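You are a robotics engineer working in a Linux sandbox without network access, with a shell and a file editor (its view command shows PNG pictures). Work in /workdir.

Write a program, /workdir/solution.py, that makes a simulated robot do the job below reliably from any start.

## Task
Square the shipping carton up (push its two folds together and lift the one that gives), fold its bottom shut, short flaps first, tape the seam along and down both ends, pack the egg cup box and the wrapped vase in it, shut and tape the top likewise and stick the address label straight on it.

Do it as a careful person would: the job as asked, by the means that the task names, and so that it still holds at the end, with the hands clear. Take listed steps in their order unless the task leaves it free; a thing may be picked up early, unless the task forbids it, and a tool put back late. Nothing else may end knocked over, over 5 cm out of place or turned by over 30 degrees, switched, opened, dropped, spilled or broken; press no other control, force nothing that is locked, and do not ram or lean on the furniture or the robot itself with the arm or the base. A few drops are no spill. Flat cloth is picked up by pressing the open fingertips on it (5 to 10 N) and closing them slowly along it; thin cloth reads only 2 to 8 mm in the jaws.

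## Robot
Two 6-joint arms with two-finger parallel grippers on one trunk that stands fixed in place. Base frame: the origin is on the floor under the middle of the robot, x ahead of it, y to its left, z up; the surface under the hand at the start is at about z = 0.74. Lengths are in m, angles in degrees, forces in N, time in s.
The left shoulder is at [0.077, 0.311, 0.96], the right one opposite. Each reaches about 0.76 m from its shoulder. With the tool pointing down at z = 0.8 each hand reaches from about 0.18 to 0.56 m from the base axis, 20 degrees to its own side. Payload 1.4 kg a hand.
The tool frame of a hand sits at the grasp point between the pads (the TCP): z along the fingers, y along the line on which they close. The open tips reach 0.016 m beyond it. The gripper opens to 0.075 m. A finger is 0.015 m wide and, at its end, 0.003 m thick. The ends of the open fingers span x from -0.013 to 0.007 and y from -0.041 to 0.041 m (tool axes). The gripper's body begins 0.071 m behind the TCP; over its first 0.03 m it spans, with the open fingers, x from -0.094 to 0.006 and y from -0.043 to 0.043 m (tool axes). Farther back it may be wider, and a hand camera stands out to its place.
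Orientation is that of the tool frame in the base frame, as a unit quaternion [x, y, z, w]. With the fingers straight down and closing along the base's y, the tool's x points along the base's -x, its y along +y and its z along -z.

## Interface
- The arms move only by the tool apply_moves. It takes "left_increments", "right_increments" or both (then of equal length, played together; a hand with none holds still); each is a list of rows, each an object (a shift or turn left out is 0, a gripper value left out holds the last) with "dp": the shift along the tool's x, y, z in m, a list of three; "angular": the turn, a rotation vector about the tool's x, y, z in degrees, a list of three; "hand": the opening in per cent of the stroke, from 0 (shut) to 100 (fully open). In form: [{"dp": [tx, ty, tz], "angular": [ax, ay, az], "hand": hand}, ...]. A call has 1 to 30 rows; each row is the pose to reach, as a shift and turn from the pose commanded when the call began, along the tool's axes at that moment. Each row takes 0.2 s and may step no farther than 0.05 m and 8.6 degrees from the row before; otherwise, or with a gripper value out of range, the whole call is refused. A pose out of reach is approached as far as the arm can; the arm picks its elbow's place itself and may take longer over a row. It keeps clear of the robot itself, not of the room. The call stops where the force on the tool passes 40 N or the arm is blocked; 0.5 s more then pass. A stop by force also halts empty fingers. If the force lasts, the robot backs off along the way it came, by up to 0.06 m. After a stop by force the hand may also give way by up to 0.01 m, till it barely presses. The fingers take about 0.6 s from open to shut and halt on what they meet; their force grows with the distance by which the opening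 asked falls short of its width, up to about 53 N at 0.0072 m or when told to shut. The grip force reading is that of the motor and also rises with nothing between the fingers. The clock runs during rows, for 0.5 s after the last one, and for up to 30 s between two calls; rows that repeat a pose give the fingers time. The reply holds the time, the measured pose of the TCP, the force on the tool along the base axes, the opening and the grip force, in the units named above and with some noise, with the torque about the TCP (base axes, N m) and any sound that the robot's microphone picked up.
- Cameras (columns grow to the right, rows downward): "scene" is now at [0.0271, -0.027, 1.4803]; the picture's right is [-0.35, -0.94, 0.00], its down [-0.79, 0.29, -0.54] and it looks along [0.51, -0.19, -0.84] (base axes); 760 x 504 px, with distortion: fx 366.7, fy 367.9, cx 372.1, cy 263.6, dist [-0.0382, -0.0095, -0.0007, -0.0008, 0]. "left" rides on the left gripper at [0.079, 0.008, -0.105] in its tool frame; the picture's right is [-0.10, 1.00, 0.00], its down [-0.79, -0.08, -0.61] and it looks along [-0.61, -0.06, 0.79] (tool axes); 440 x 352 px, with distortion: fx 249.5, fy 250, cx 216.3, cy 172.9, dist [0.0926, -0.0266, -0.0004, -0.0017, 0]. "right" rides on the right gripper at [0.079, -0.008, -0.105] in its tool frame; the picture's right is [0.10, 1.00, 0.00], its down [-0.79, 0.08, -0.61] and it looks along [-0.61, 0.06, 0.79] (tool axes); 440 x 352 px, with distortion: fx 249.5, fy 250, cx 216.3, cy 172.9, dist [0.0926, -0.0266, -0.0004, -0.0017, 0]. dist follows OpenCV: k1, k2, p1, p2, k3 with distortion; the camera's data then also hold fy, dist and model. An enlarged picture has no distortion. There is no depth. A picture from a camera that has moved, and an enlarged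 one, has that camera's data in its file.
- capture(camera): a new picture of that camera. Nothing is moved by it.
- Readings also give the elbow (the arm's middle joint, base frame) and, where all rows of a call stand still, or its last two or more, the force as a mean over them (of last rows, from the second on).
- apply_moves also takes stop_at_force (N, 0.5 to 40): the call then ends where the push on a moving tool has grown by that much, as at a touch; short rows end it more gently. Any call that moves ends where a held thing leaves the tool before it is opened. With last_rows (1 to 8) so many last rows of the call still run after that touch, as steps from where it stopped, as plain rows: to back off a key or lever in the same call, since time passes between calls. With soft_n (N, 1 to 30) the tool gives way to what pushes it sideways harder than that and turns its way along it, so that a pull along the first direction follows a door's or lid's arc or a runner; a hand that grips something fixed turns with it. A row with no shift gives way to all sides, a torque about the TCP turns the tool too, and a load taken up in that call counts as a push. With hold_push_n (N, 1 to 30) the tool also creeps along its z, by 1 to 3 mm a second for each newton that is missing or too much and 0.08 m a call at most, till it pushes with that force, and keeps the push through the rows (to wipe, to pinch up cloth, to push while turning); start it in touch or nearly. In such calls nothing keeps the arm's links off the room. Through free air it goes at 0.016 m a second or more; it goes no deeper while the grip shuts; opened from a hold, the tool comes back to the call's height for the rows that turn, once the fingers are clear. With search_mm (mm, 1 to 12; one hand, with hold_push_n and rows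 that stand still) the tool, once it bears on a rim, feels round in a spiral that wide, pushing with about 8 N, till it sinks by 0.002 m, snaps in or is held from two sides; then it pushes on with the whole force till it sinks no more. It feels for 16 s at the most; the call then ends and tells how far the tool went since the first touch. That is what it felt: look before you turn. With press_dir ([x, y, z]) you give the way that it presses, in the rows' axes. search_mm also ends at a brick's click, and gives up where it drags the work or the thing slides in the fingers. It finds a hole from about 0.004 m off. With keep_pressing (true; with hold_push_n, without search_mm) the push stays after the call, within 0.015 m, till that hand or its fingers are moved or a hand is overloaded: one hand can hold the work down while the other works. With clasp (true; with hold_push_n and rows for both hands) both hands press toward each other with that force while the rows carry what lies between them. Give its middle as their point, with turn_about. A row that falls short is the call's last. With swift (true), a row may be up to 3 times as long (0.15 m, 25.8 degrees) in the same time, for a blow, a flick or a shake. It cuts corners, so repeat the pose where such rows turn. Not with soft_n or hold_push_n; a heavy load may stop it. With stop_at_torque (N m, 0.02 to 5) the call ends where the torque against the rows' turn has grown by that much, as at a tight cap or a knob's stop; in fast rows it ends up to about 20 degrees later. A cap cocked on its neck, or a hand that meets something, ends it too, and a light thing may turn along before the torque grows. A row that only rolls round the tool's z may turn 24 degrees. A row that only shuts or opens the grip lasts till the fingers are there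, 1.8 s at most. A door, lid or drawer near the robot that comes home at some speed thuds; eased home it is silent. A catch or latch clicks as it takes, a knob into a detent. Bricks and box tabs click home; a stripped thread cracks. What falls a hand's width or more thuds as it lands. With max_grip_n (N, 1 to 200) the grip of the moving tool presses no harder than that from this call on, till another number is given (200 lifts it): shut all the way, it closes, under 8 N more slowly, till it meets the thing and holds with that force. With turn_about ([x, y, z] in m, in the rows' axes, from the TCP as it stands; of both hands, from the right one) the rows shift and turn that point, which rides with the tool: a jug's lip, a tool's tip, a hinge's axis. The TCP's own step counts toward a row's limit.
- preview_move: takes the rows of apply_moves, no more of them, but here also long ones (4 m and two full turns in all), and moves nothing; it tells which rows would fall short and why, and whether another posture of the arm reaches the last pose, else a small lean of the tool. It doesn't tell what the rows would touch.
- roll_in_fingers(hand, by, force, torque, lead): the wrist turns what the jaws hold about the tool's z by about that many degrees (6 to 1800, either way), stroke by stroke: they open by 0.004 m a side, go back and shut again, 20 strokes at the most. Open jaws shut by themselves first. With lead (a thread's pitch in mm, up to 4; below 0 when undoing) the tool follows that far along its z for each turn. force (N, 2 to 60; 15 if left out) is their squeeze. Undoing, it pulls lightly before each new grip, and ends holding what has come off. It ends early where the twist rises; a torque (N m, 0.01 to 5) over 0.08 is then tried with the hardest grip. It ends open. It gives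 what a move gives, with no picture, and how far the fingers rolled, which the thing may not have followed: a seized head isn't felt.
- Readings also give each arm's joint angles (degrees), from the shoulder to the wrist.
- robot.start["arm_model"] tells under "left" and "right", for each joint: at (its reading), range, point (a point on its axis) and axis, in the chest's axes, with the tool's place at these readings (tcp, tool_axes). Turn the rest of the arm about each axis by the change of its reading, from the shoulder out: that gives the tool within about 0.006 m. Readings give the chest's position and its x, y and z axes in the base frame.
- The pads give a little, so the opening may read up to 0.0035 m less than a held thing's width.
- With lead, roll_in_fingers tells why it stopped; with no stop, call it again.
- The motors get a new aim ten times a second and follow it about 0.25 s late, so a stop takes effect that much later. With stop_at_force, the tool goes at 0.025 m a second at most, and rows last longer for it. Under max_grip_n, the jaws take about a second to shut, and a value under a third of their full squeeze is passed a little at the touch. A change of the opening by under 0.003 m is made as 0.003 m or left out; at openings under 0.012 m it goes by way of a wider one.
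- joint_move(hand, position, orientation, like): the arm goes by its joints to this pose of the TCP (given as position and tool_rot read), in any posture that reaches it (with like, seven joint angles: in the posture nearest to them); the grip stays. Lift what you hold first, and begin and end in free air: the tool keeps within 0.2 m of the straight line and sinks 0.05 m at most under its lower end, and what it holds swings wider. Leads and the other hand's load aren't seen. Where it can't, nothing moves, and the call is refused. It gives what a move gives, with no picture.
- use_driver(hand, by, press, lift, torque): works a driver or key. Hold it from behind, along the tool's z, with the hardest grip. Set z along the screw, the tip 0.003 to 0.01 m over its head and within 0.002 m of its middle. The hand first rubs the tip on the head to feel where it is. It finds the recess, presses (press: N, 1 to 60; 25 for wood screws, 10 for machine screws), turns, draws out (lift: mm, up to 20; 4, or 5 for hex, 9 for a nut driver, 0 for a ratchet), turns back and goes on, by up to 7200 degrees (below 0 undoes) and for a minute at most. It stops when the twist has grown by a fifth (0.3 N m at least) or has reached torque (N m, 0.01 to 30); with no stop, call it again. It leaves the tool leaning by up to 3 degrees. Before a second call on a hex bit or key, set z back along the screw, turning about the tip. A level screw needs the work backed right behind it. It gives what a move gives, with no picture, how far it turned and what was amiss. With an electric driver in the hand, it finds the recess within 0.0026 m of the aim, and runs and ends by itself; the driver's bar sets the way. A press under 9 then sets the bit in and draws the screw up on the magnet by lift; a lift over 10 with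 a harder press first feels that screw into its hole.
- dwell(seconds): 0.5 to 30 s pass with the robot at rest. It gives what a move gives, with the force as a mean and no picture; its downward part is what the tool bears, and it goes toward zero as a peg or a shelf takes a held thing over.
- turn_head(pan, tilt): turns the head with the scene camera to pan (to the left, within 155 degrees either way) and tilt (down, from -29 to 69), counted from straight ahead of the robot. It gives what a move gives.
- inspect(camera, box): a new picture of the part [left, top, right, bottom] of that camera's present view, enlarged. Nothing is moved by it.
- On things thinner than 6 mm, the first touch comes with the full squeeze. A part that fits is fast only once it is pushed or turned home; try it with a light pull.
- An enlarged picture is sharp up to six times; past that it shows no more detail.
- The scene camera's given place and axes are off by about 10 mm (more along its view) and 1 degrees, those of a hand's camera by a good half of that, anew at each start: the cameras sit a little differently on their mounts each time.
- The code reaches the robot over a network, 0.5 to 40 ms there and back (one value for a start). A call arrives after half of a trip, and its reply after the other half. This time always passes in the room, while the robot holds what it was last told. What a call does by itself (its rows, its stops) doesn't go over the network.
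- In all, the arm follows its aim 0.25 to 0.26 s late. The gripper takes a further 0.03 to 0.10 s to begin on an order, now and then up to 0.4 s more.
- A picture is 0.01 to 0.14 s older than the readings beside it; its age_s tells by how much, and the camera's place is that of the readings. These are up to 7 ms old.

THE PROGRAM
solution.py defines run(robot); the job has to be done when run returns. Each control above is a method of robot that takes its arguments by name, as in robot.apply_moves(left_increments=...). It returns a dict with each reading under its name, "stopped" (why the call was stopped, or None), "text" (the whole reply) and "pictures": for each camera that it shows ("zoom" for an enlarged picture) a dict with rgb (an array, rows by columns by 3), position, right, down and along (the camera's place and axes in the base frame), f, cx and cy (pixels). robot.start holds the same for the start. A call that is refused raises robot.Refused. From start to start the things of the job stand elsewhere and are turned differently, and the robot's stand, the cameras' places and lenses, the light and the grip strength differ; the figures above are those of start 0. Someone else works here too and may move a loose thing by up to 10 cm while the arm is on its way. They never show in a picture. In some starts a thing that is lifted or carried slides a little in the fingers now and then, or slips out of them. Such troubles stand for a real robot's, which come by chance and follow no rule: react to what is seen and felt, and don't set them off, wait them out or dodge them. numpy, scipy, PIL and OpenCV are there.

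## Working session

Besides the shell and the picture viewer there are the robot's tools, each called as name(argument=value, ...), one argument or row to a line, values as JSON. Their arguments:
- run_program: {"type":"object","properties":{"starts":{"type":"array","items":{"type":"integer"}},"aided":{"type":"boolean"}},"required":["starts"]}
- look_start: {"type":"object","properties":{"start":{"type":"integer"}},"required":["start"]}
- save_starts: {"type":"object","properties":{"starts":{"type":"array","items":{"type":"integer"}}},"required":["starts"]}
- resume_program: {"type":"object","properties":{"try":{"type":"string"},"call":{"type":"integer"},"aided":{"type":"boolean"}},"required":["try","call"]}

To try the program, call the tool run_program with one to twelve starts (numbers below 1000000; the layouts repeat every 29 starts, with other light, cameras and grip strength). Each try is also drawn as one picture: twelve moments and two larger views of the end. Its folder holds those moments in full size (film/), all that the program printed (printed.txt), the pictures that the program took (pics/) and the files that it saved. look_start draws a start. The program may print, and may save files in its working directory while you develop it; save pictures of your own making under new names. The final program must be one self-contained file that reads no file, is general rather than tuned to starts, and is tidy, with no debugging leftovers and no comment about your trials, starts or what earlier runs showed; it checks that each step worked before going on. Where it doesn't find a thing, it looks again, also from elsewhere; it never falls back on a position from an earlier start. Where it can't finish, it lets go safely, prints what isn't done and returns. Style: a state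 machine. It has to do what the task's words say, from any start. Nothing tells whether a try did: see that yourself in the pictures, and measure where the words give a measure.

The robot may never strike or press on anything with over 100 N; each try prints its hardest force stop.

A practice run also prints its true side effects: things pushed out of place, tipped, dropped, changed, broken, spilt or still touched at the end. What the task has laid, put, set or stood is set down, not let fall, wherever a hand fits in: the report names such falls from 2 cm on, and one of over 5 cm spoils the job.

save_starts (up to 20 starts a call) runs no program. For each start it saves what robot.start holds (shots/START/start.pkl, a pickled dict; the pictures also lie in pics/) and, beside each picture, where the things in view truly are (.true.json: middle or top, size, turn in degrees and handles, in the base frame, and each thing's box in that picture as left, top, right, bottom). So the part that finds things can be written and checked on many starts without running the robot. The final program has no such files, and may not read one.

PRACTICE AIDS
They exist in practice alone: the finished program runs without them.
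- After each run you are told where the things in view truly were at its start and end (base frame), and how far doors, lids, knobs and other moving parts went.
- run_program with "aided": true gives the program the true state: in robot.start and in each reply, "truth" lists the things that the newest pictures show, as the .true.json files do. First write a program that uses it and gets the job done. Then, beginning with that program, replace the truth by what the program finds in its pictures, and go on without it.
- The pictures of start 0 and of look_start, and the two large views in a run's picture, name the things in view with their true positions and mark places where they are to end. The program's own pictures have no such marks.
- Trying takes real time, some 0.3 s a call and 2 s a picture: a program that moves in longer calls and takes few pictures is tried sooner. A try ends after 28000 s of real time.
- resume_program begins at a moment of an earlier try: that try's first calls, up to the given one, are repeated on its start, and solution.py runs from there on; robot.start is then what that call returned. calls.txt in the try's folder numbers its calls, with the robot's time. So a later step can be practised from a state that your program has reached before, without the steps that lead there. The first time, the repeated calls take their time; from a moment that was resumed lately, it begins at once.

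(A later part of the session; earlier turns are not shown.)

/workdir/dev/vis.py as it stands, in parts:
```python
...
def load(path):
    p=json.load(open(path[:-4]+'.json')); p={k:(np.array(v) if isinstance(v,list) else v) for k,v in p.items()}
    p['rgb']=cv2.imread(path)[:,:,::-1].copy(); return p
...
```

View /workdir/runs/027_start0/film.png

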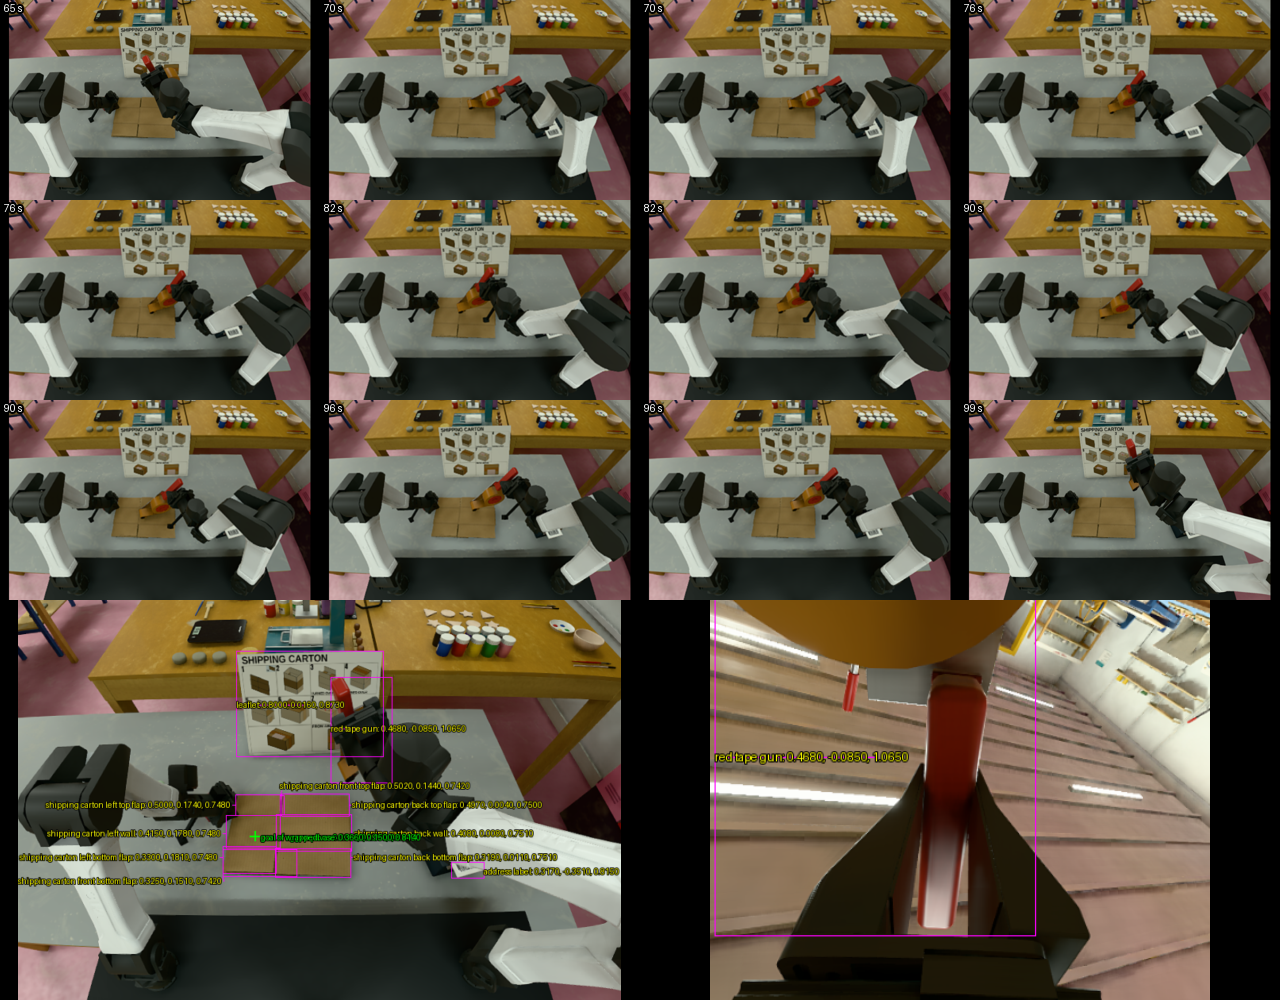

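```bash
cd /workdir; ls; ls dev; wc -l dev/*.py
```

```text
dev
pics
runs
shots
solution.py
start0
tmp
__pycache__
dry.py
exp.py
kin.py
lib.py
lib_old.py
mont.py
ms.sh
steps0.py
stiff.py
vis.py
   28 dev/dry.py
   13 dev/exp.py
   42 dev/kin.py
  211 dev/lib.py
  162 dev/lib_old.py
   11 dev/mont.py
   31 dev/steps0.py
   11 dev/stiff.py
   14 dev/vis.py
  523 total
```

```bash
cd /workdir; cat dev/lib.py
```

```text
import numpy as np, json, pickle, os, time
from scipy.spatial.transform import Rotation as Rot
np.set_printoptions(precision=4,suppress=True,linewidth=170)
X,Y,Z=np.eye(3)
TABLE=0.74
def unit(v):
    v=np.asarray(v,float); return v/np.linalg.norm(v)
def rot(axis,deg):
    a=unit(axis); t=np.radians(deg)
    K=np.array([[0,-a[2],a[1]],[a[2],0,-a[0]],[-a[1],a[0],0]])
    return np.eye(3)+np.sin(t)*K+(1-np.cos(t))*K@K
def rotvec(R): return np.degrees(Rot.from_matrix(R).as_rotvec())
def frame(z,y=None,x=None):
    z=unit(z)
    if y is not None:
        y=unit(np.asarray(y,float)-z*(z@y)); return np.column_stack([np.cross(y,z),y,z])
    x=unit(np.asarray(x,float)-z*(z@x)); return np.column_stack([x,np.cross(z,x),z])
def heading(deg): return np.array([np.cos(np.radians(deg)),np.sin(np.radians(deg)),0.])
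def aim(az,down,roll=0):
    "tool z at azimuth az, pitched down; roll 0: jaws level, camera below/behind"
    return rot(Z,az)@rot(Y,down)@rot(X,roll)@np.array([[0,0,1.],[0,1,0],[-1,0,0]])
def wrap(a): return (a+180)%360-180
LO=np.array([-148,-88,2,-88,2,-118.]); HI=np.array([173,118,175,88,178,118.])
class Kin:
    "q: base yaw (ccw), shoulder, elbow, pitch, wrist yaw (ccw, 0 straight), roll"
    lo=np.array([-140,-88,2,-88,-88,-118.]); hi=np.array([140,118,175,88,88,118.])
    U,F,FO,WL,TL,TO,SO=0.264,0.245,0.06,0.074,0.1664,0.044,0.02
    def __init__(s,hand):
        s.sg=1 if hand=='left' else -1
        s.base=np.array([0.06,0.3*s.sg,0.96])
    def from_reading(s,j):
        return np.array([-s.sg*j[0],j[1],j[3],j[4],s.sg*(j[5]-90),-s.sg*j[6]])
    def chain(s,q):
        R=rot(Z,q[0]); sh=s.base+R@[s.SO,0,0]
        R=R@rot(Y,q[1]); el=sh+R@[0,0,s.U]
        R=R@rot(Y,q[2]-90); w1=el+R@[s.F,0,s.FO]
        R=R@rot(Y,q[3]); w2=w1+R@[s.WL,0,0]; up=R[:,2]
        R=R@rot(Z,q[4])@rot(X,q[5]); p=w2+R@[s.TL,0,-s.TO]
        return p,R@np.array([[0,0,1.],[0,1,0],[-1,0,0]]),(sh,el,w1,w2,up)
    def fk(s,q): return s.chain(q)[:2]
    def ik(s,p,R):
        w=p-s.TL*R[:,2]-s.TO*R[:,0]-s.base
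        q0=np.degrees(np.arctan2(w[1],w[0])); M=rot(Z,-q0)@R
        z=M[:,2]; q4=np.degrees(np.arcsin(np.clip(z[1],-1,1))); pit=np.degrees(np.arctan2(-z[2],z[0]))
        if pit<-120: pit+=360
        y=rot(Z,-q4)@rot(Y,-pit)@M[:,1]; q5=np.degrees(np.arctan2(y[2],y[1]))
        a=np.hypot(w[0],w[1])-s.SO-s.WL*np.cos(np.radians(pit)); b=w[2]+s.WL*np.sin(np.radians(pit))
        d=np.hypot(a,b); f=np.hypot(s.F,s.FO)
        c=(d*d-s.U**2-f*f)/(2*s.U*f)
        if abs(c)>1: return None
        e=np.arccos(c)
        q1=np.degrees(np.arctan2(a,b)-np.arctan2(f*np.sin(e),s.U+f*c)); q2=np.degrees(e+np.arctan2(s.FO,s.F))
        return np.array([q0,q1,q2,pit-(q1+q2-90),q4,q5])
    def margin(s,p,R):
        q=s.ik(p,R)
        if q is None: return -90.
        lo=s.lo.copy(); lo[2]=25
        return float(min((q-lo).min(),(s.hi-q).min()))

STIFF=np.radians([80,80,80,10,10,10.])
FRICTION=np.array([0.3,0.6,1.2,1.0,0.3,0.8])
TCP=np.zeros(3); TIP=np.array([0,0,0.016])
class Goal:
    "tool point `at` to p, tool axes R, pushing there with force push"
    def __init__(s,p=None,R=None,grip=None,push=(0,0,0),at=TCP):
        s.p=None if p is None else np.array(p,float); s.R=R; s.grip=grip; s.push=None if push is None else np.array(push,float); s.at=np.array(at,float)
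class Hand(Kin):
    def __init__(s,name):
        super().__init__(name); s.name=name; s.grip=100.; s.weight=0.; s.com=np.zeros(3); s.way=np.zeros(6); s.bias=np.zeros(6); s.wrench=np.zeros(6)
    def read(s,r):
        n=s.name
        s.p=np.array(r[n+'_position']); s.R=Rot.from_quat(r[n+'_tool_rot']).as_matrix()
        s.force=np.array(r[n+'_ft_force']); s.torque=np.array(r[n+'_wrist_torque']); s.width=r[n+'_width']
        s.q=s.from_reading(r[n+'_joint angles']); s.gf=r[n+'_grasp_force']
    def sync(s):
        s.cp,s.cR=s.p.copy(),s.R.copy(); s.wp,s.wR=s.p.copy(),s.R.copy(); s.wrench=np.zeros(6); s.way=np.zeros(6); s.bias=np.zeros(6)
    def at(s,pt): return s.p+s.R@pt
    def aimed(s,pt): return s.wp+s.wR@pt
    def jac(s,q):
        p,R,(sh,el,w1,w2,up)=s.chain(q); side=rot(Z,q[0])@Y
        ax=np.array([Z,side,side,side,up,R[:,2]]); pt=np.array([s.base,sh,el,w1,w2,w2])
        return np.vstack([np.cross(ax,p-pt).T,ax.T])
    def offset(s,q,R,wrench):
        lift=s.weight*Z
        return s.jac(q).T@(wrench+np.r_[lift,np.cross(R@s.com,lift)])/STIFF
    def felt(s):
        "force and torque that the tool exerts, from how far the joints trail"
        tau=STIFF*(s.ik(s.cp,s.cR)-s.q-FRICTION*s.way-s.offset(s.q,s.R,np.zeros(6)))
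        return np.linalg.solve(s.jac(s.q).T,tau)
def slerp(A,B,t): return Rot.from_rotvec(Rot.from_matrix(B@A.T).as_rotvec()*t).as_matrix()@A
def angle(A,B): return float(np.linalg.norm(rotvec(A@B.T)))
class Bot:
    def __init__(s,robot,state=None):
        s.r=robot; s.L=Hand('left'); s.R=Hand('right'); s.n=0; s.truth={}; s.mem={}
        if state is None:
            s.take(robot.start); s.L.sync(); s.R.sync()
        else:
            s.__dict__.update(pickle.load(open(state,'rb'))); s.take(robot.start)
    def save(s,name):
        pickle.dump({k:v for k,v in s.__dict__.items() if k not in('r','last')},open(f'{name}.state','wb')); print('CHECKPOINT',name,'call',s.n)
    def take(s,r):
        s.last=r
        if 'left_position' in r: s.L.read(r); s.R.read(r); s.t=r['time_s']
        for t in r.get('truth') or []: s.truth[t['name']]=t
        return r
    def call(s,name,**k):
        s.n+=1
        return s.take(getattr(s.r,name)(**k))
    def move(s,*legs,speed=0.15,turn=35,swing=False,**opt):
        "legs: dicts hand -> Goal, played one after the other"
        hands=[h for h in(s.L,s.R) if any(h in leg for leg in legs)]
        rows={h:[] for h in hands}
        for leg in legs:
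            spans={}; n=1
            for h in hands:
                g=leg.get(h) or Goal(push=None)
                R1=h.wR if g.R is None else g.R; a0=h.aimed(g.at); a1=a0 if g.p is None else g.p; p1=a1-R1@g.at
                w1=h.wrench if g.push is None else np.r_[g.push,np.cross(R1@g.at,g.push)]
                q0,q1=h.ik(h.wp,h.wR),h.ik(p1,R1)
                if q1 is None: raise RuntimeError('unreachable %s %s'%(h.name,p1))
                n=max(n,np.linalg.norm(p1-h.wp)/(0.2*speed),np.linalg.norm(a1-a0)/(0.2*speed),angle(R1,h.wR)/(0.2*turn),np.abs(w1-h.wrench)[:3].max()/4)
                if swing: n=max(n,np.abs(q1-q0).max()/(0.2*turn))
                spans[h]=(g,R1,a0,a1,p1,w1,q0,q1)
            n=int(np.ceil(n-1e-6))
            for h,(g,R1,a0,a1,p1,w1,q0,q1) in spans.items():
                last=q0
                for i in range(1,n+1):
                    t=i/n
                    if swing: q=q0+(q1-q0)*t; R=h.fk(q)[1]
                    else:
                        R=slerp(h.wR,R1,t); q=h.ik(a0+(a1-a0)*t-R@g.at,R)
                        if q is None: raise RuntimeError('unreachable on the way %s'%h.name)
                    h.way=np.clip(h.way+(q-last)/0.5,-1,1); last=q
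                    qc=q+h.offset(q,R,h.wrench+(w1-h.wrench)*t)+FRICTION*h.way+h.bias
                    lo=h.lo+1; lo[2]=20
                    if (qc<lo).any() or (qc>h.hi-1).any(): print('!! limit',h.name,np.round(qc))
                    rows[h].append((np.clip(qc,lo,h.hi-1),g.grip))
                h.wp,h.wR,h.wrench=p1,R1,w1
        return s.send(rows,**opt)
    def send(s,rows,**opt):
        hands=list(rows); prev={h:h.ik(h.cp,h.cR) for h in hands}; poses={h:[] for h in hands}
        for i in range(len(rows[hands[0]])):
            k=1
            for h in hands:
                (pa,Ra),(pb,Rb)=h.fk(prev[h]),h.fk(rows[h][i][0])
                k=max(k,int(np.ceil(max(np.linalg.norm(pb-pa)/0.046,angle(Ra,Rb)/8))))
            for h in hands:
                q,grip=rows[h][i]
                poses[h]+=[(*h.fk(prev[h]+(q-prev[h])*j/k),grip) for j in range(1,k+1)]; prev[h]=q
        for i in range(0,len(poses[hands[0]]),30):
            k={}
            for h in hands:
                inc=k[h.name+'_increments']=[]
                for p,R,grip in poses[h][i:i+30]:
                    inc.append({'dp':(h.cR.T@(p-h.cp)).tolist(),'angular':rotvec(h.cR.T@R).tolist()})
                    if grip is not None: inc[-1]['hand']=h.grip=float(grip)
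            r=s.call('apply_moves',**k,**opt)
            for h in hands: h.cp,h.cR=poses[h][i:i+30][-1][:2]
            if r['stopped']:
                print('STOP',r['stopped'])
                for h in hands: h.sync()
                return False
        for h in hands:
            if not h.wrench.any() and not h.weight and 'time_s' in r:
                with open('/workdir/tmp/fric.log','a') as f: f.write(json.dumps([os.getcwd()[-12:],h.name,h.ik(h.cp,h.cR).tolist(),h.q.tolist(),h.way.tolist()])+'\n')
        return True
    def go(s,h,*a,speed=0.15,turn=35,swing=False,opt={},**k): return s.move({h:Goal(*a,**k)},speed=speed,turn=turn,swing=swing,**opt)
    def fly(s,h,*a,**k): return s.go(h,*a,speed=0.22,turn=40,swing=True,**k)
    def jaws(s,h,g,**opt): return s.move({h:Goal(grip=g,push=None)},**opt)
    def settle(s,*hands,n=3,tol=0.003):
        for i in range(n):
            off=[h for h in hands if np.linalg.norm(h.wp-h.p)>tol or angle(h.wR,h.R)>1.5]
            if not off: break
            for h in off: h.bias=h.bias+0.8*(h.ik(h.wp,h.wR)-h.q)
            s.move({h:Goal(push=None) for h in off})
    def pic(s,cam): return s.call('capture',camera=cam)['pictures'][cam]
    def zoom(s,cam,P,size,ref):
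        d=np.array(P)-ref['position']; z=d@ref['along']; H,W=ref['shape']
        u,v=ref['cx']+ref['f']*(d@ref['right'])/z,ref['cy']+ref['f']*(d@ref['down'])/z
        w=min(size*ref['f']/z,W); hh=w*H/W
        u=np.clip(u,w/2,W-w/2); v=np.clip(v,hh/2,H-hh/2)
        return s.call('inspect',camera=cam,box=[int(u-w/2),int(v-hh/2),int(u+w/2),int(v+hh/2)])['pictures']['zoom']
    def head(s,pan,tilt):
        s.call('turn_head',pan=pan,tilt=tilt); p=s.pic('scene'); s.ref={k:v for k,v in p.items() if k!='rgb'}; s.ref['shape']=p['rgb'].shape[:2]; return p
    def look(s,P,size=0.5): return s.zoom('scene',P,size,s.ref)
    def show(s,*hs,tag=''):
        for h in hs: print(f'[{s.n}]{tag} {h.name[0]}',np.round(h.p,3),'d',np.round((h.p-h.wp)*1000).astype(int),np.round(rotvec(h.R@h.wR.T)).astype(int),'F',h.force,'w',h.width)
def _snap(s,name,P,size=0.5):
    import cv2
    p=s.look(P,size); cv2.imwrite(f's{s.n:03d}_{name}.png',p['rgb'][:,:,::-1]); return p
def _hsnap(s,name,cam):
    import cv2
    p=s.pic(cam); cv2.imwrite(f's{s.n:03d}_{name}.png',p['rgb'][::-1,::-1,::-1]); return p
def _tr(s,n):
    t=s.truth.get(n); return None if t is None else {k:t[k] for k in('centre','yaw','tilt','foot_top_z','handles','size') if k in t}
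def _angles(s):
    return ' '.join(n.replace('shipping carton ','').replace(' flap','').replace('bottom','B').replace('top','T')+'=%d'%t['now'] for n,t in sorted(s.truth.items()) if 'now' in t)
Bot.snap=_snap; Bot.hsnap=_hsnap; Bot.tr=_tr; Bot.angles=_angles

def steep(h,p,roll=0,az=None,most=90,room=12,at=TIP):
    "steepest tool pose with joint room at point p"
    p=np.array(p,float); d=p-h.base; a=np.degrees(np.arctan2(d[1],d[0])) if az is None else az
    for down in range(most,0,-3):
        R=aim(a,down,roll)
        if h.margin(p-R@at,R)>=room: return R
    raise RuntimeError('no pose')
def _hzoom(s,name,cam,P,size):
    import cv2
    p=s.pic(cam); ref={k:v for k,v in p.items() if k!='rgb'}; ref['shape']=p['rgb'].shape[:2]
    p=s.zoom(cam,P,size,ref); cv2.imwrite(f's{s.n:03d}_{name}.png',p['rgb'][::-1,::-1,::-1]); return p
Bot.hzoom=_hzoom
```

```bash
cd /workdir; cat dev/steps0.py; cat dev/dry.py; cat solution.py; cat dev/ms.sh; cat dev/exp.py
```

```text
from lib import *
def carton(b):
    t=b.truth['shipping carton']; return np.array(t['centre']),t['yaw']
def shift_item(b,name,to,yaw_to):
    L=b.L; t=b.truth[name]; c=np.array(t['centre'])
    def pose(p,yaw):
        best=None
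        for lean in range(-50,51,5):
            for sg in(1,-1):
                y=sg*heading(yaw+90); R=frame(rot(y,lean)@-Z,y=y); m=min(L.margin(p,R),L.margin(p+0.08*Z,R))
                if m>10 and (best is None or abs(lean)<best[0]): best=(abs(lean),R)
        return best[1]
    R=pose(c,t['yaw'])
    b.fly(L,c+0.09*Z,R,100); b.go(L,c+0.004*Z); b.show(L); b.jaws(L,0,max_grip_n=20); b.show(L)
    b.go(L,c+0.08*Z); R2=rot(Z,yaw_to)@R
    b.go(L,np.r_[to,c[2]+0.08],R2); b.go(L,np.r_[to,c[2]+0.002],speed=0.08); b.jaws(L,100,max_grip_n=200); b.go(L,np.r_[to,c[2]+0.09])
def gun_frame(b):
    t=b.truth['red tape gun']; u=-heading(t['yaw']); v=np.cross(Z,u)
    return np.array(t['centre'])-0.035*u-0.009*v,u,v
def fetch_gun(b,lean=42,at=0.1,deep=0.012):
    R=b.R; o,u,v=gun_frame(b)
    M=frame(-Z*np.cos(np.radians(lean))+v*np.sin(np.radians(lean)),x=-u); p=o+at*u+0.026*v+deep*M[:,2]
    b.mem['gun_home']=(p,M)
    b.fly(R,p-0.04*M[:,2]+0.08*Z,M,70); b.go(R,p-0.03*M[:,2]+0.02*Z); b.go(R,p,speed=0.05); b.show(R)
    b.jaws(R,0,max_grip_n=200); b.show(R)
    R.weight=3.7; R.com=np.array([at-0.015,0.02,-deep])
    b.go(R,p+0.14*Z-0.04*M[:,2],speed=0.08); b.show(R)
    b.mem['roller']=np.array([at+0.106,0.035,-deep])
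def gun_pose(az,alpha):
    "tool axes with the gun plane upright, tool pointing along az, handle leaning toward travel"
    return aim(az,0,-alpha)
import sys; sys.path.insert(0,'/workdir/dev')
from lib import *
import lib, exp, io, contextlib
os.chdir('/workdir/tmp')
class Fake:
    def __init__(s):
        s.start=pickle.load(open('/workdir/shots/0/start.pkl','rb')); s.start['truth']=json.load(open('/workdir/shots/0/pics/000_scene.true.json'))['things']; s.pic=s.start['pictures']['scene']
    def __getattr__(s,name):
        def f(**k):
            return {'stopped':None,'text':'','pictures':{c:s.pic for c in('scene','left','right','zoom')}}
        return f

def send(s,rows,**o):
    for h,r in rows.items():
        ms=[h.margin(*h.fk(q)) for q,_ in r]; i=int(np.argmin(ms))
        f=sys._getframe(1)
        while 'lib.py' in f.f_code.co_filename: f=f.f_back
        if ms[i]<6: print('line',f.f_lineno,h.name,'margin',round(ms[i]),h.fk(r[i][0])[0],np.round(r[i][0]))
        h.cp,h.cR=h.fk(r[-1][0]); h.p,h.R=h.wp.copy(),h.wR.copy(); h.q=h.ik(h.p,h.R)
    return True
Bot.send=send; Bot.show=lambda *a,**k:None; Bot.snap=lambda *a,**k:None; Bot.hsnap=lambda *a,**k:None; Bot.save=lambda *a:None
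_init=Bot.__init__
def init(s,robot,state=None):
    if state: robot.start={}
    _init(s,robot,state)
Bot.__init__=init
lib.print=lambda *a,**k:None; exp.print=lambda *a,**k:None
exp.run(Fake()); print('dry ok')
import sys
sys.path.insert(0,'/workdir/dev')
def run(robot):
    import exp
    exp.run(robot)
#!/bin/bash
# ms.sh [cols width [glob]] : montage of the newest run's snaps
cd /workdir; D=$(ls -dt runs/*/ | head -1); rm -f tmp/c.png
python3 dev/mont.py tmp/c.png ${1:-3} ${2:-500} $(ls $D${3:-s[0-9]*.png}) && echo $D
from lib import *
from steps0 import *
def run(robot):
    b=Bot(robot,'/workdir/runs/024_start0/gun.state'); L,R=b.L,b.R
    RO=b.mem['roller']; t=b.mem['t']
    def stroke(p,t,M,f,n=0.07,M2=None):
        b.go(R,p+0.04*Z,M,at=RO,swing=True); b.go(R,p,at=RO,speed=0.03); b.go(R,at=RO,push=-f*Z); b.call('dwell',seconds=3); b.show(R); b.snap('p',p,0.15)
        if M2 is not None: b.go(R,p+0.01*t,M2,at=RO,push=-f*Z,turn=15)
        b.go(R,p+n*t,at=RO,push=-f*Z,speed=0.03); b.show(R); b.snap('roll',p+0.03*t,0.2)
        b.go(R,at=RO); b.go(R,p+n*t+0.04*Z,at=RO,speed=0.03); b.show(R); b.snap('up',p+0.03*t,0.2)
    stroke(np.array([0.41,0.02,0.762]),t,aim(20,5,52),8,M2=aim(20,5,25))
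    stroke(np.array([0.38,0.08,0.76]),-t,aim(20,5,35),8)
    b.go(R,[0.45,-0.1,0.9],gun_pose(20,20),at=RO,swing=True); b.snap('end',[0.42,0.1,0.75],0.5)
```

```bash
cd /workdir; ls runs; ls runs/021_start0 runs/022_start0; cat runs/022_start0/printed.txt | tail -40; ls runs/004_start0 runs/005_start0 2>/dev/null
```

```text
003_start0
004_start0
005_start0
006_start1
006_start11
006_start14
006_start18
006_start19
006_start2
006_start22
006_start23
006_start26
006_start3
006_start4
006_start8
007_start0
008_start0
009_start0
010_start0
011_start0
012_start0
013_start0
014_start0
015_start0
016_start0
017_start0
018_start0
019_start0
020_start0
021_start0
022_start0
023_start0
024_start0
025_start0
026_start0
027_start0
runs/021_start0:
a35.state
a90.state
calls.txt
film
film.png
pics
pop.state
printed.txt
s067_a.png
s070_a.png
s073_a.png
s075_rel.png
solution.py

runs/022_start0:
calls.txt
film
film.png
free.state
pics
printed.txt
s075_rel.png
solution.py
rel 41.5
41.5
CHECKPOINT free call 76
STOP stopped in row 1 (right hand): the arm was blocked (hand on something outside); the commanded pose is now the measured one
f 24 last ok [-136.  -45. -113.] [ 5.6  1.6 35.5] [-1.  9.  5. 15. -0. -1.]
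STOP stopped in row 1 (right hand): the arm was blocked (hand on something outside); the commanded pose is now the measured one
f 14 last ok [-49. -11. -65.] [-4.5 -1.5 14.2] [ 0.  4.  1. 10. -2. -1.]
STOP stopped in row 1 (right hand): the arm was blocked (hand on something outside); the commanded pose is now the measured one
f 22 last ok [-108.  -34.  -70.] [-4.2 -1.1 22.6] [ 0.  7.  3. 14.  1.  0.]
runs/004_start0:
calls.txt
film
film.png
pics
printed.txt
solution.py

runs/005_start0:
calls.txt
film
film.png
pics
printed.txt
solution.py
```

View /workdir/start0/pics/000_scene.png

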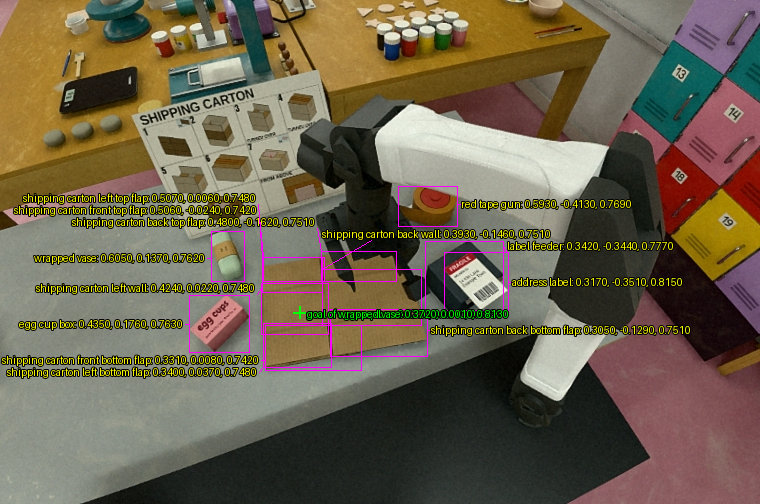

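```bash
cd /workdir; ls runs/004_start0/pics runs/005_start0/pics; python3 -c "
import json
d=json.load(open('shots/0/pics/000_scene.true.json'))
for k,v in d.items():
    if k!='things': print(k,v)
for t in d['things']: print({k:v for k,v in t.items() if k!='box'})
"
```

```text
runs/004_start0/pics:
000_left.json
000_left.png
000_right.json
000_right.png
000_scene.json
000_scene.png
004_scene.json
004_scene.png
005_zoom.json
005_zoom.png
006_zoom.json
006_zoom.png
007_zoom.json
007_zoom.png
008_zoom.json
008_zoom.png
009_zoom.json
009_zoom.png
010_zoom.json
010_zoom.png
011_zoom.json
011_zoom.png
012_zoom.json
012_zoom.png

runs/005_start0/pics:
000_left.json
000_left.png
000_right.json
000_right.png
000_scene.json
000_scene.png
003_scene.json
003_scene.png
004_zoom.json
004_zoom.png
005_zoom.json
005_zoom.png
006_zoom.json
006_zoom.png
009_right.json
009_right.png
014_right.json
014_right.png
018_right.json
018_right.png
time_s 0.0
{'name': 'shipping carton', 'centre': [0.418, -0.008, 0.742], 'size': [0.2, 0.106, 0.004], 'yaw': -100.0, 'tilt': 0, 'foot_top_z': [0.74, 0.743]}
{'name': 'egg cup box', 'centre': [0.435, 0.176, 0.763], 'size': [0.1, 0.054, 0.046], 'yaw': -57.0, 'tilt': 0, 'foot_top_z': [0.74, 0.786]}
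{'name': 'shipping carton inside', 'top': [0.372, 0.001, 0.813], 'size': [0.188, 0.128], 'yaw': -100.0}
{'name': 'wrapped vase', 'centre': [0.605, 0.137, 0.762], 'size': [0.125, 0.046, 0.044], 'yaw': 7.0, 'tilt': 0, 'foot_top_z': [0.74, 0.784]}
{'name': 'address label', 'centre': [0.317, -0.351, 0.815], 'size': [0.076, 0.114, 0.0], 'yaw': -76.0, 'tilt': 0, 'foot_top_z': [0.814, 0.816]}
{'name': 'shipping carton back bottom flap', 'centre': [0.305, -0.129, 0.751], 'handles': [[0.273, -0.156, 0.751]], 'moves': 'turns', 'axis': [-0.18, -0.98, 0.0], 'pivot': [0.341, -0.136, 0.751], 'now': 0.0, 'shut_open': [90.0, 0.0]}
{'name': 'shipping carton back wall', 'centre': [0.393, -0.146, 0.751], 'moves': 'turns', 'axis': [-0.98, 0.18, 0.0], 'pivot': [0.375, -0.244, 0.749], 'now': 178.0, 'shut_open': [90.0, 0.0]}
{'name': 'shipping carton front bottom flap', 'centre': [0.331, 0.008, 0.742], 'handles': [[0.31, 0.045, 0.742]], 'moves': 'turns', 'axis': [0.18, 0.98, 0.0], 'pivot': [0.366, 0.002, 0.742], 'now': 0.0, 'shut_open': [90.0, 0.0]}
{'name': 'shipping carton left bottom flap', 'centre': [0.34, 0.037, 0.748], 'handles': [[0.309, 0.02, 0.749]], 'moves': 'turns', 'axis': [-0.18, -0.98, 0.03], 'pivot': [0.375, 0.031, 0.748], 'now': 0.0, 'shut_open': [90.0, 0.0]}
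{'name': 'shipping carton back top flap', 'centre': [0.48, -0.162, 0.751], 'handles': [[0.507, -0.167, 0.751]], 'moves': 'turns', 'axis': [0.18, 0.98, 0.0], 'pivot': [0.445, -0.155, 0.751], 'now': 0.0, 'shut_open': [90.0, 0.0]}
{'name': 'label feeder', 'centre': [0.342, -0.344, 0.777], 'size': [0.12, 0.118, 0.075], 'yaw': -76.0, 'tilt': 0, 'foot_top_z': [0.74, 0.815]}
{'name': 'shipping carton left wall', 'centre': [0.424, 0.022, 0.748], 'moves': 'turns', 'axis': [-0.98, 0.18, 0.0], 'pivot': [0.411, -0.047, 0.749], 'now': 2.0, 'shut_open': [90.0, 0.0]}
{'name': 'shipping carton front top flap', 'centre': [0.506, -0.024, 0.742], 'handles': [[0.532, -0.029, 0.742]], 'moves': 'turns', 'axis': [-0.18, -0.98, 0.0], 'pivot': [0.471, -0.018, 0.742], 'now': 0.0, 'shut_open': [90.0, 0.0]}
{'name': 'shipping carton left top flap', 'centre': [0.507, 0.006, 0.748], 'handles': [[0.534, 0.001, 0.748]], 'moves': 'turns', 'axis': [0.18, 0.98, -0.03], 'pivot': [0.472, 0.013, 0.748], 'now': 0.0, 'shut_open': [90.0, 0.0]}
{'name': 'red tape gun', 'centre': [0.593, -0.413, 0.769], 'size': [0.307, 0.125, 0.058], 'yaw': 114.0, 'tilt': 0, 'foot_top_z': [0.74, 0.798], 'handles': [[0.647, -0.492, 0.769]]}
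```

```bash
cd /workdir; cat runs/021_start0/printed.txt | tail -30; cat runs/021_start0/calls.txt | tail -30; cat runs/021_start0/solution.py; ls tmp
```

```text
-0:2.0; 9:2.0; 13:2.0; 18:2.0; STOP stopped in row 1 (right hand): the arm was blocked (hand on something outside); the commanded pose is now the measured one
1:2.0; 10:2.0; 16:2.0; 20:2.0; 23:2.0; 11:2.0; 14:6.8; 
CHECKPOINT pop call 63
12 11.9 [ -1.7 -14.9  -0.3] [-0.0024  0.0079  0.0261] [0.425 0.174 0.742]
20 14.2 [ -2.5 -11.4  -0.3] [-0.0016  0.0094  0.0451] [0.425 0.174 0.746]
35 14.2 [-1.4 -9.8  0.2] [-0.001   0.0133  0.0747] [0.425 0.174 0.755]
CHECKPOINT a35 call 67
50 14.2 [ -2.8 -11.6   1.9] [0.0004 0.0201 0.1028] [0.425 0.175 0.763]
65 64.6 [-2.8 -4.5  0.4] [0.0079 0.0819 0.1391] [0.424 0.171 0.749]
80 80.1 [-2.5 -4.6  0.9] [0.0166 0.1175 0.151 ] [0.424 0.171 0.749]
92 96.1 [-2.9 -8.3  1.1] [0.0147 0.1334 0.1515] [0.424 0.171 0.749]
CHECKPOINT a90 call 73
81.7
80.7
47 72.3 s apply_moves
48 73.4 s dwell
49 74.2 s apply_moves
50 75.3 s dwell
51 76.2 s apply_moves
52 77.3 s dwell
53 78.1 s apply_moves
54 79.2 s dwell
55 81.7 s apply_moves
56 81.7 s inspect
57 82.9 s apply_moves
58 85.2 s apply_moves
59 86.8 s apply_moves
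60 87.5 s apply_moves
61 88.6 s dwell
62 89.3 s apply_moves
63 90.5 s dwell
64 91.4 s apply_moves
65 92.4 s apply_moves
66 93.8 s apply_moves
67 93.8 s inspect
68 95.2 s apply_moves
69 96.5 s apply_moves
70 96.5 s inspect
71 97.9 s apply_moves
72 99.0 s apply_moves
73 99.0 s inspect
74 102.0 s apply_moves
75 102.0 s inspect
76 112.6 s dwell
import sys
sys.path.insert(0,'/workdir/dev')
def run(robot):
    import exp
    exp.run(robot)
a.png
b.png
blk.py
c.png
fric.log
joints.log
m0.png
m18.png
m27.png
m9.png
s025_A.png
s026_C.png
s027_A12_8.png
s027_C.png
s029_A.png
s029_C.png
s030_C.png
s031_A.png
s031_C.png
s033_A18_8.png
s033_C.png
s034_C.png
s035_C.png
s037_press.png
s037_roll.png
s038_C.png
s039_A25_8.png
s039_roll.png
s039_up.png
s041_C.png
s041_roll.png
s041_up.png
s042_C.png
s043_press.png
s043_up.png
s045_A40_8.png
s045_roll.png
s047_C.png
s047_up.png
s049_press.png
s051_A40_0.png
s051_roll.png
s053_C.png
s053_up.png
s057_A40_15.png
s059_C.png
s063_A18_15.png
s065_C.png
s069_A18_0.png
s071_C.png
tp.py
```

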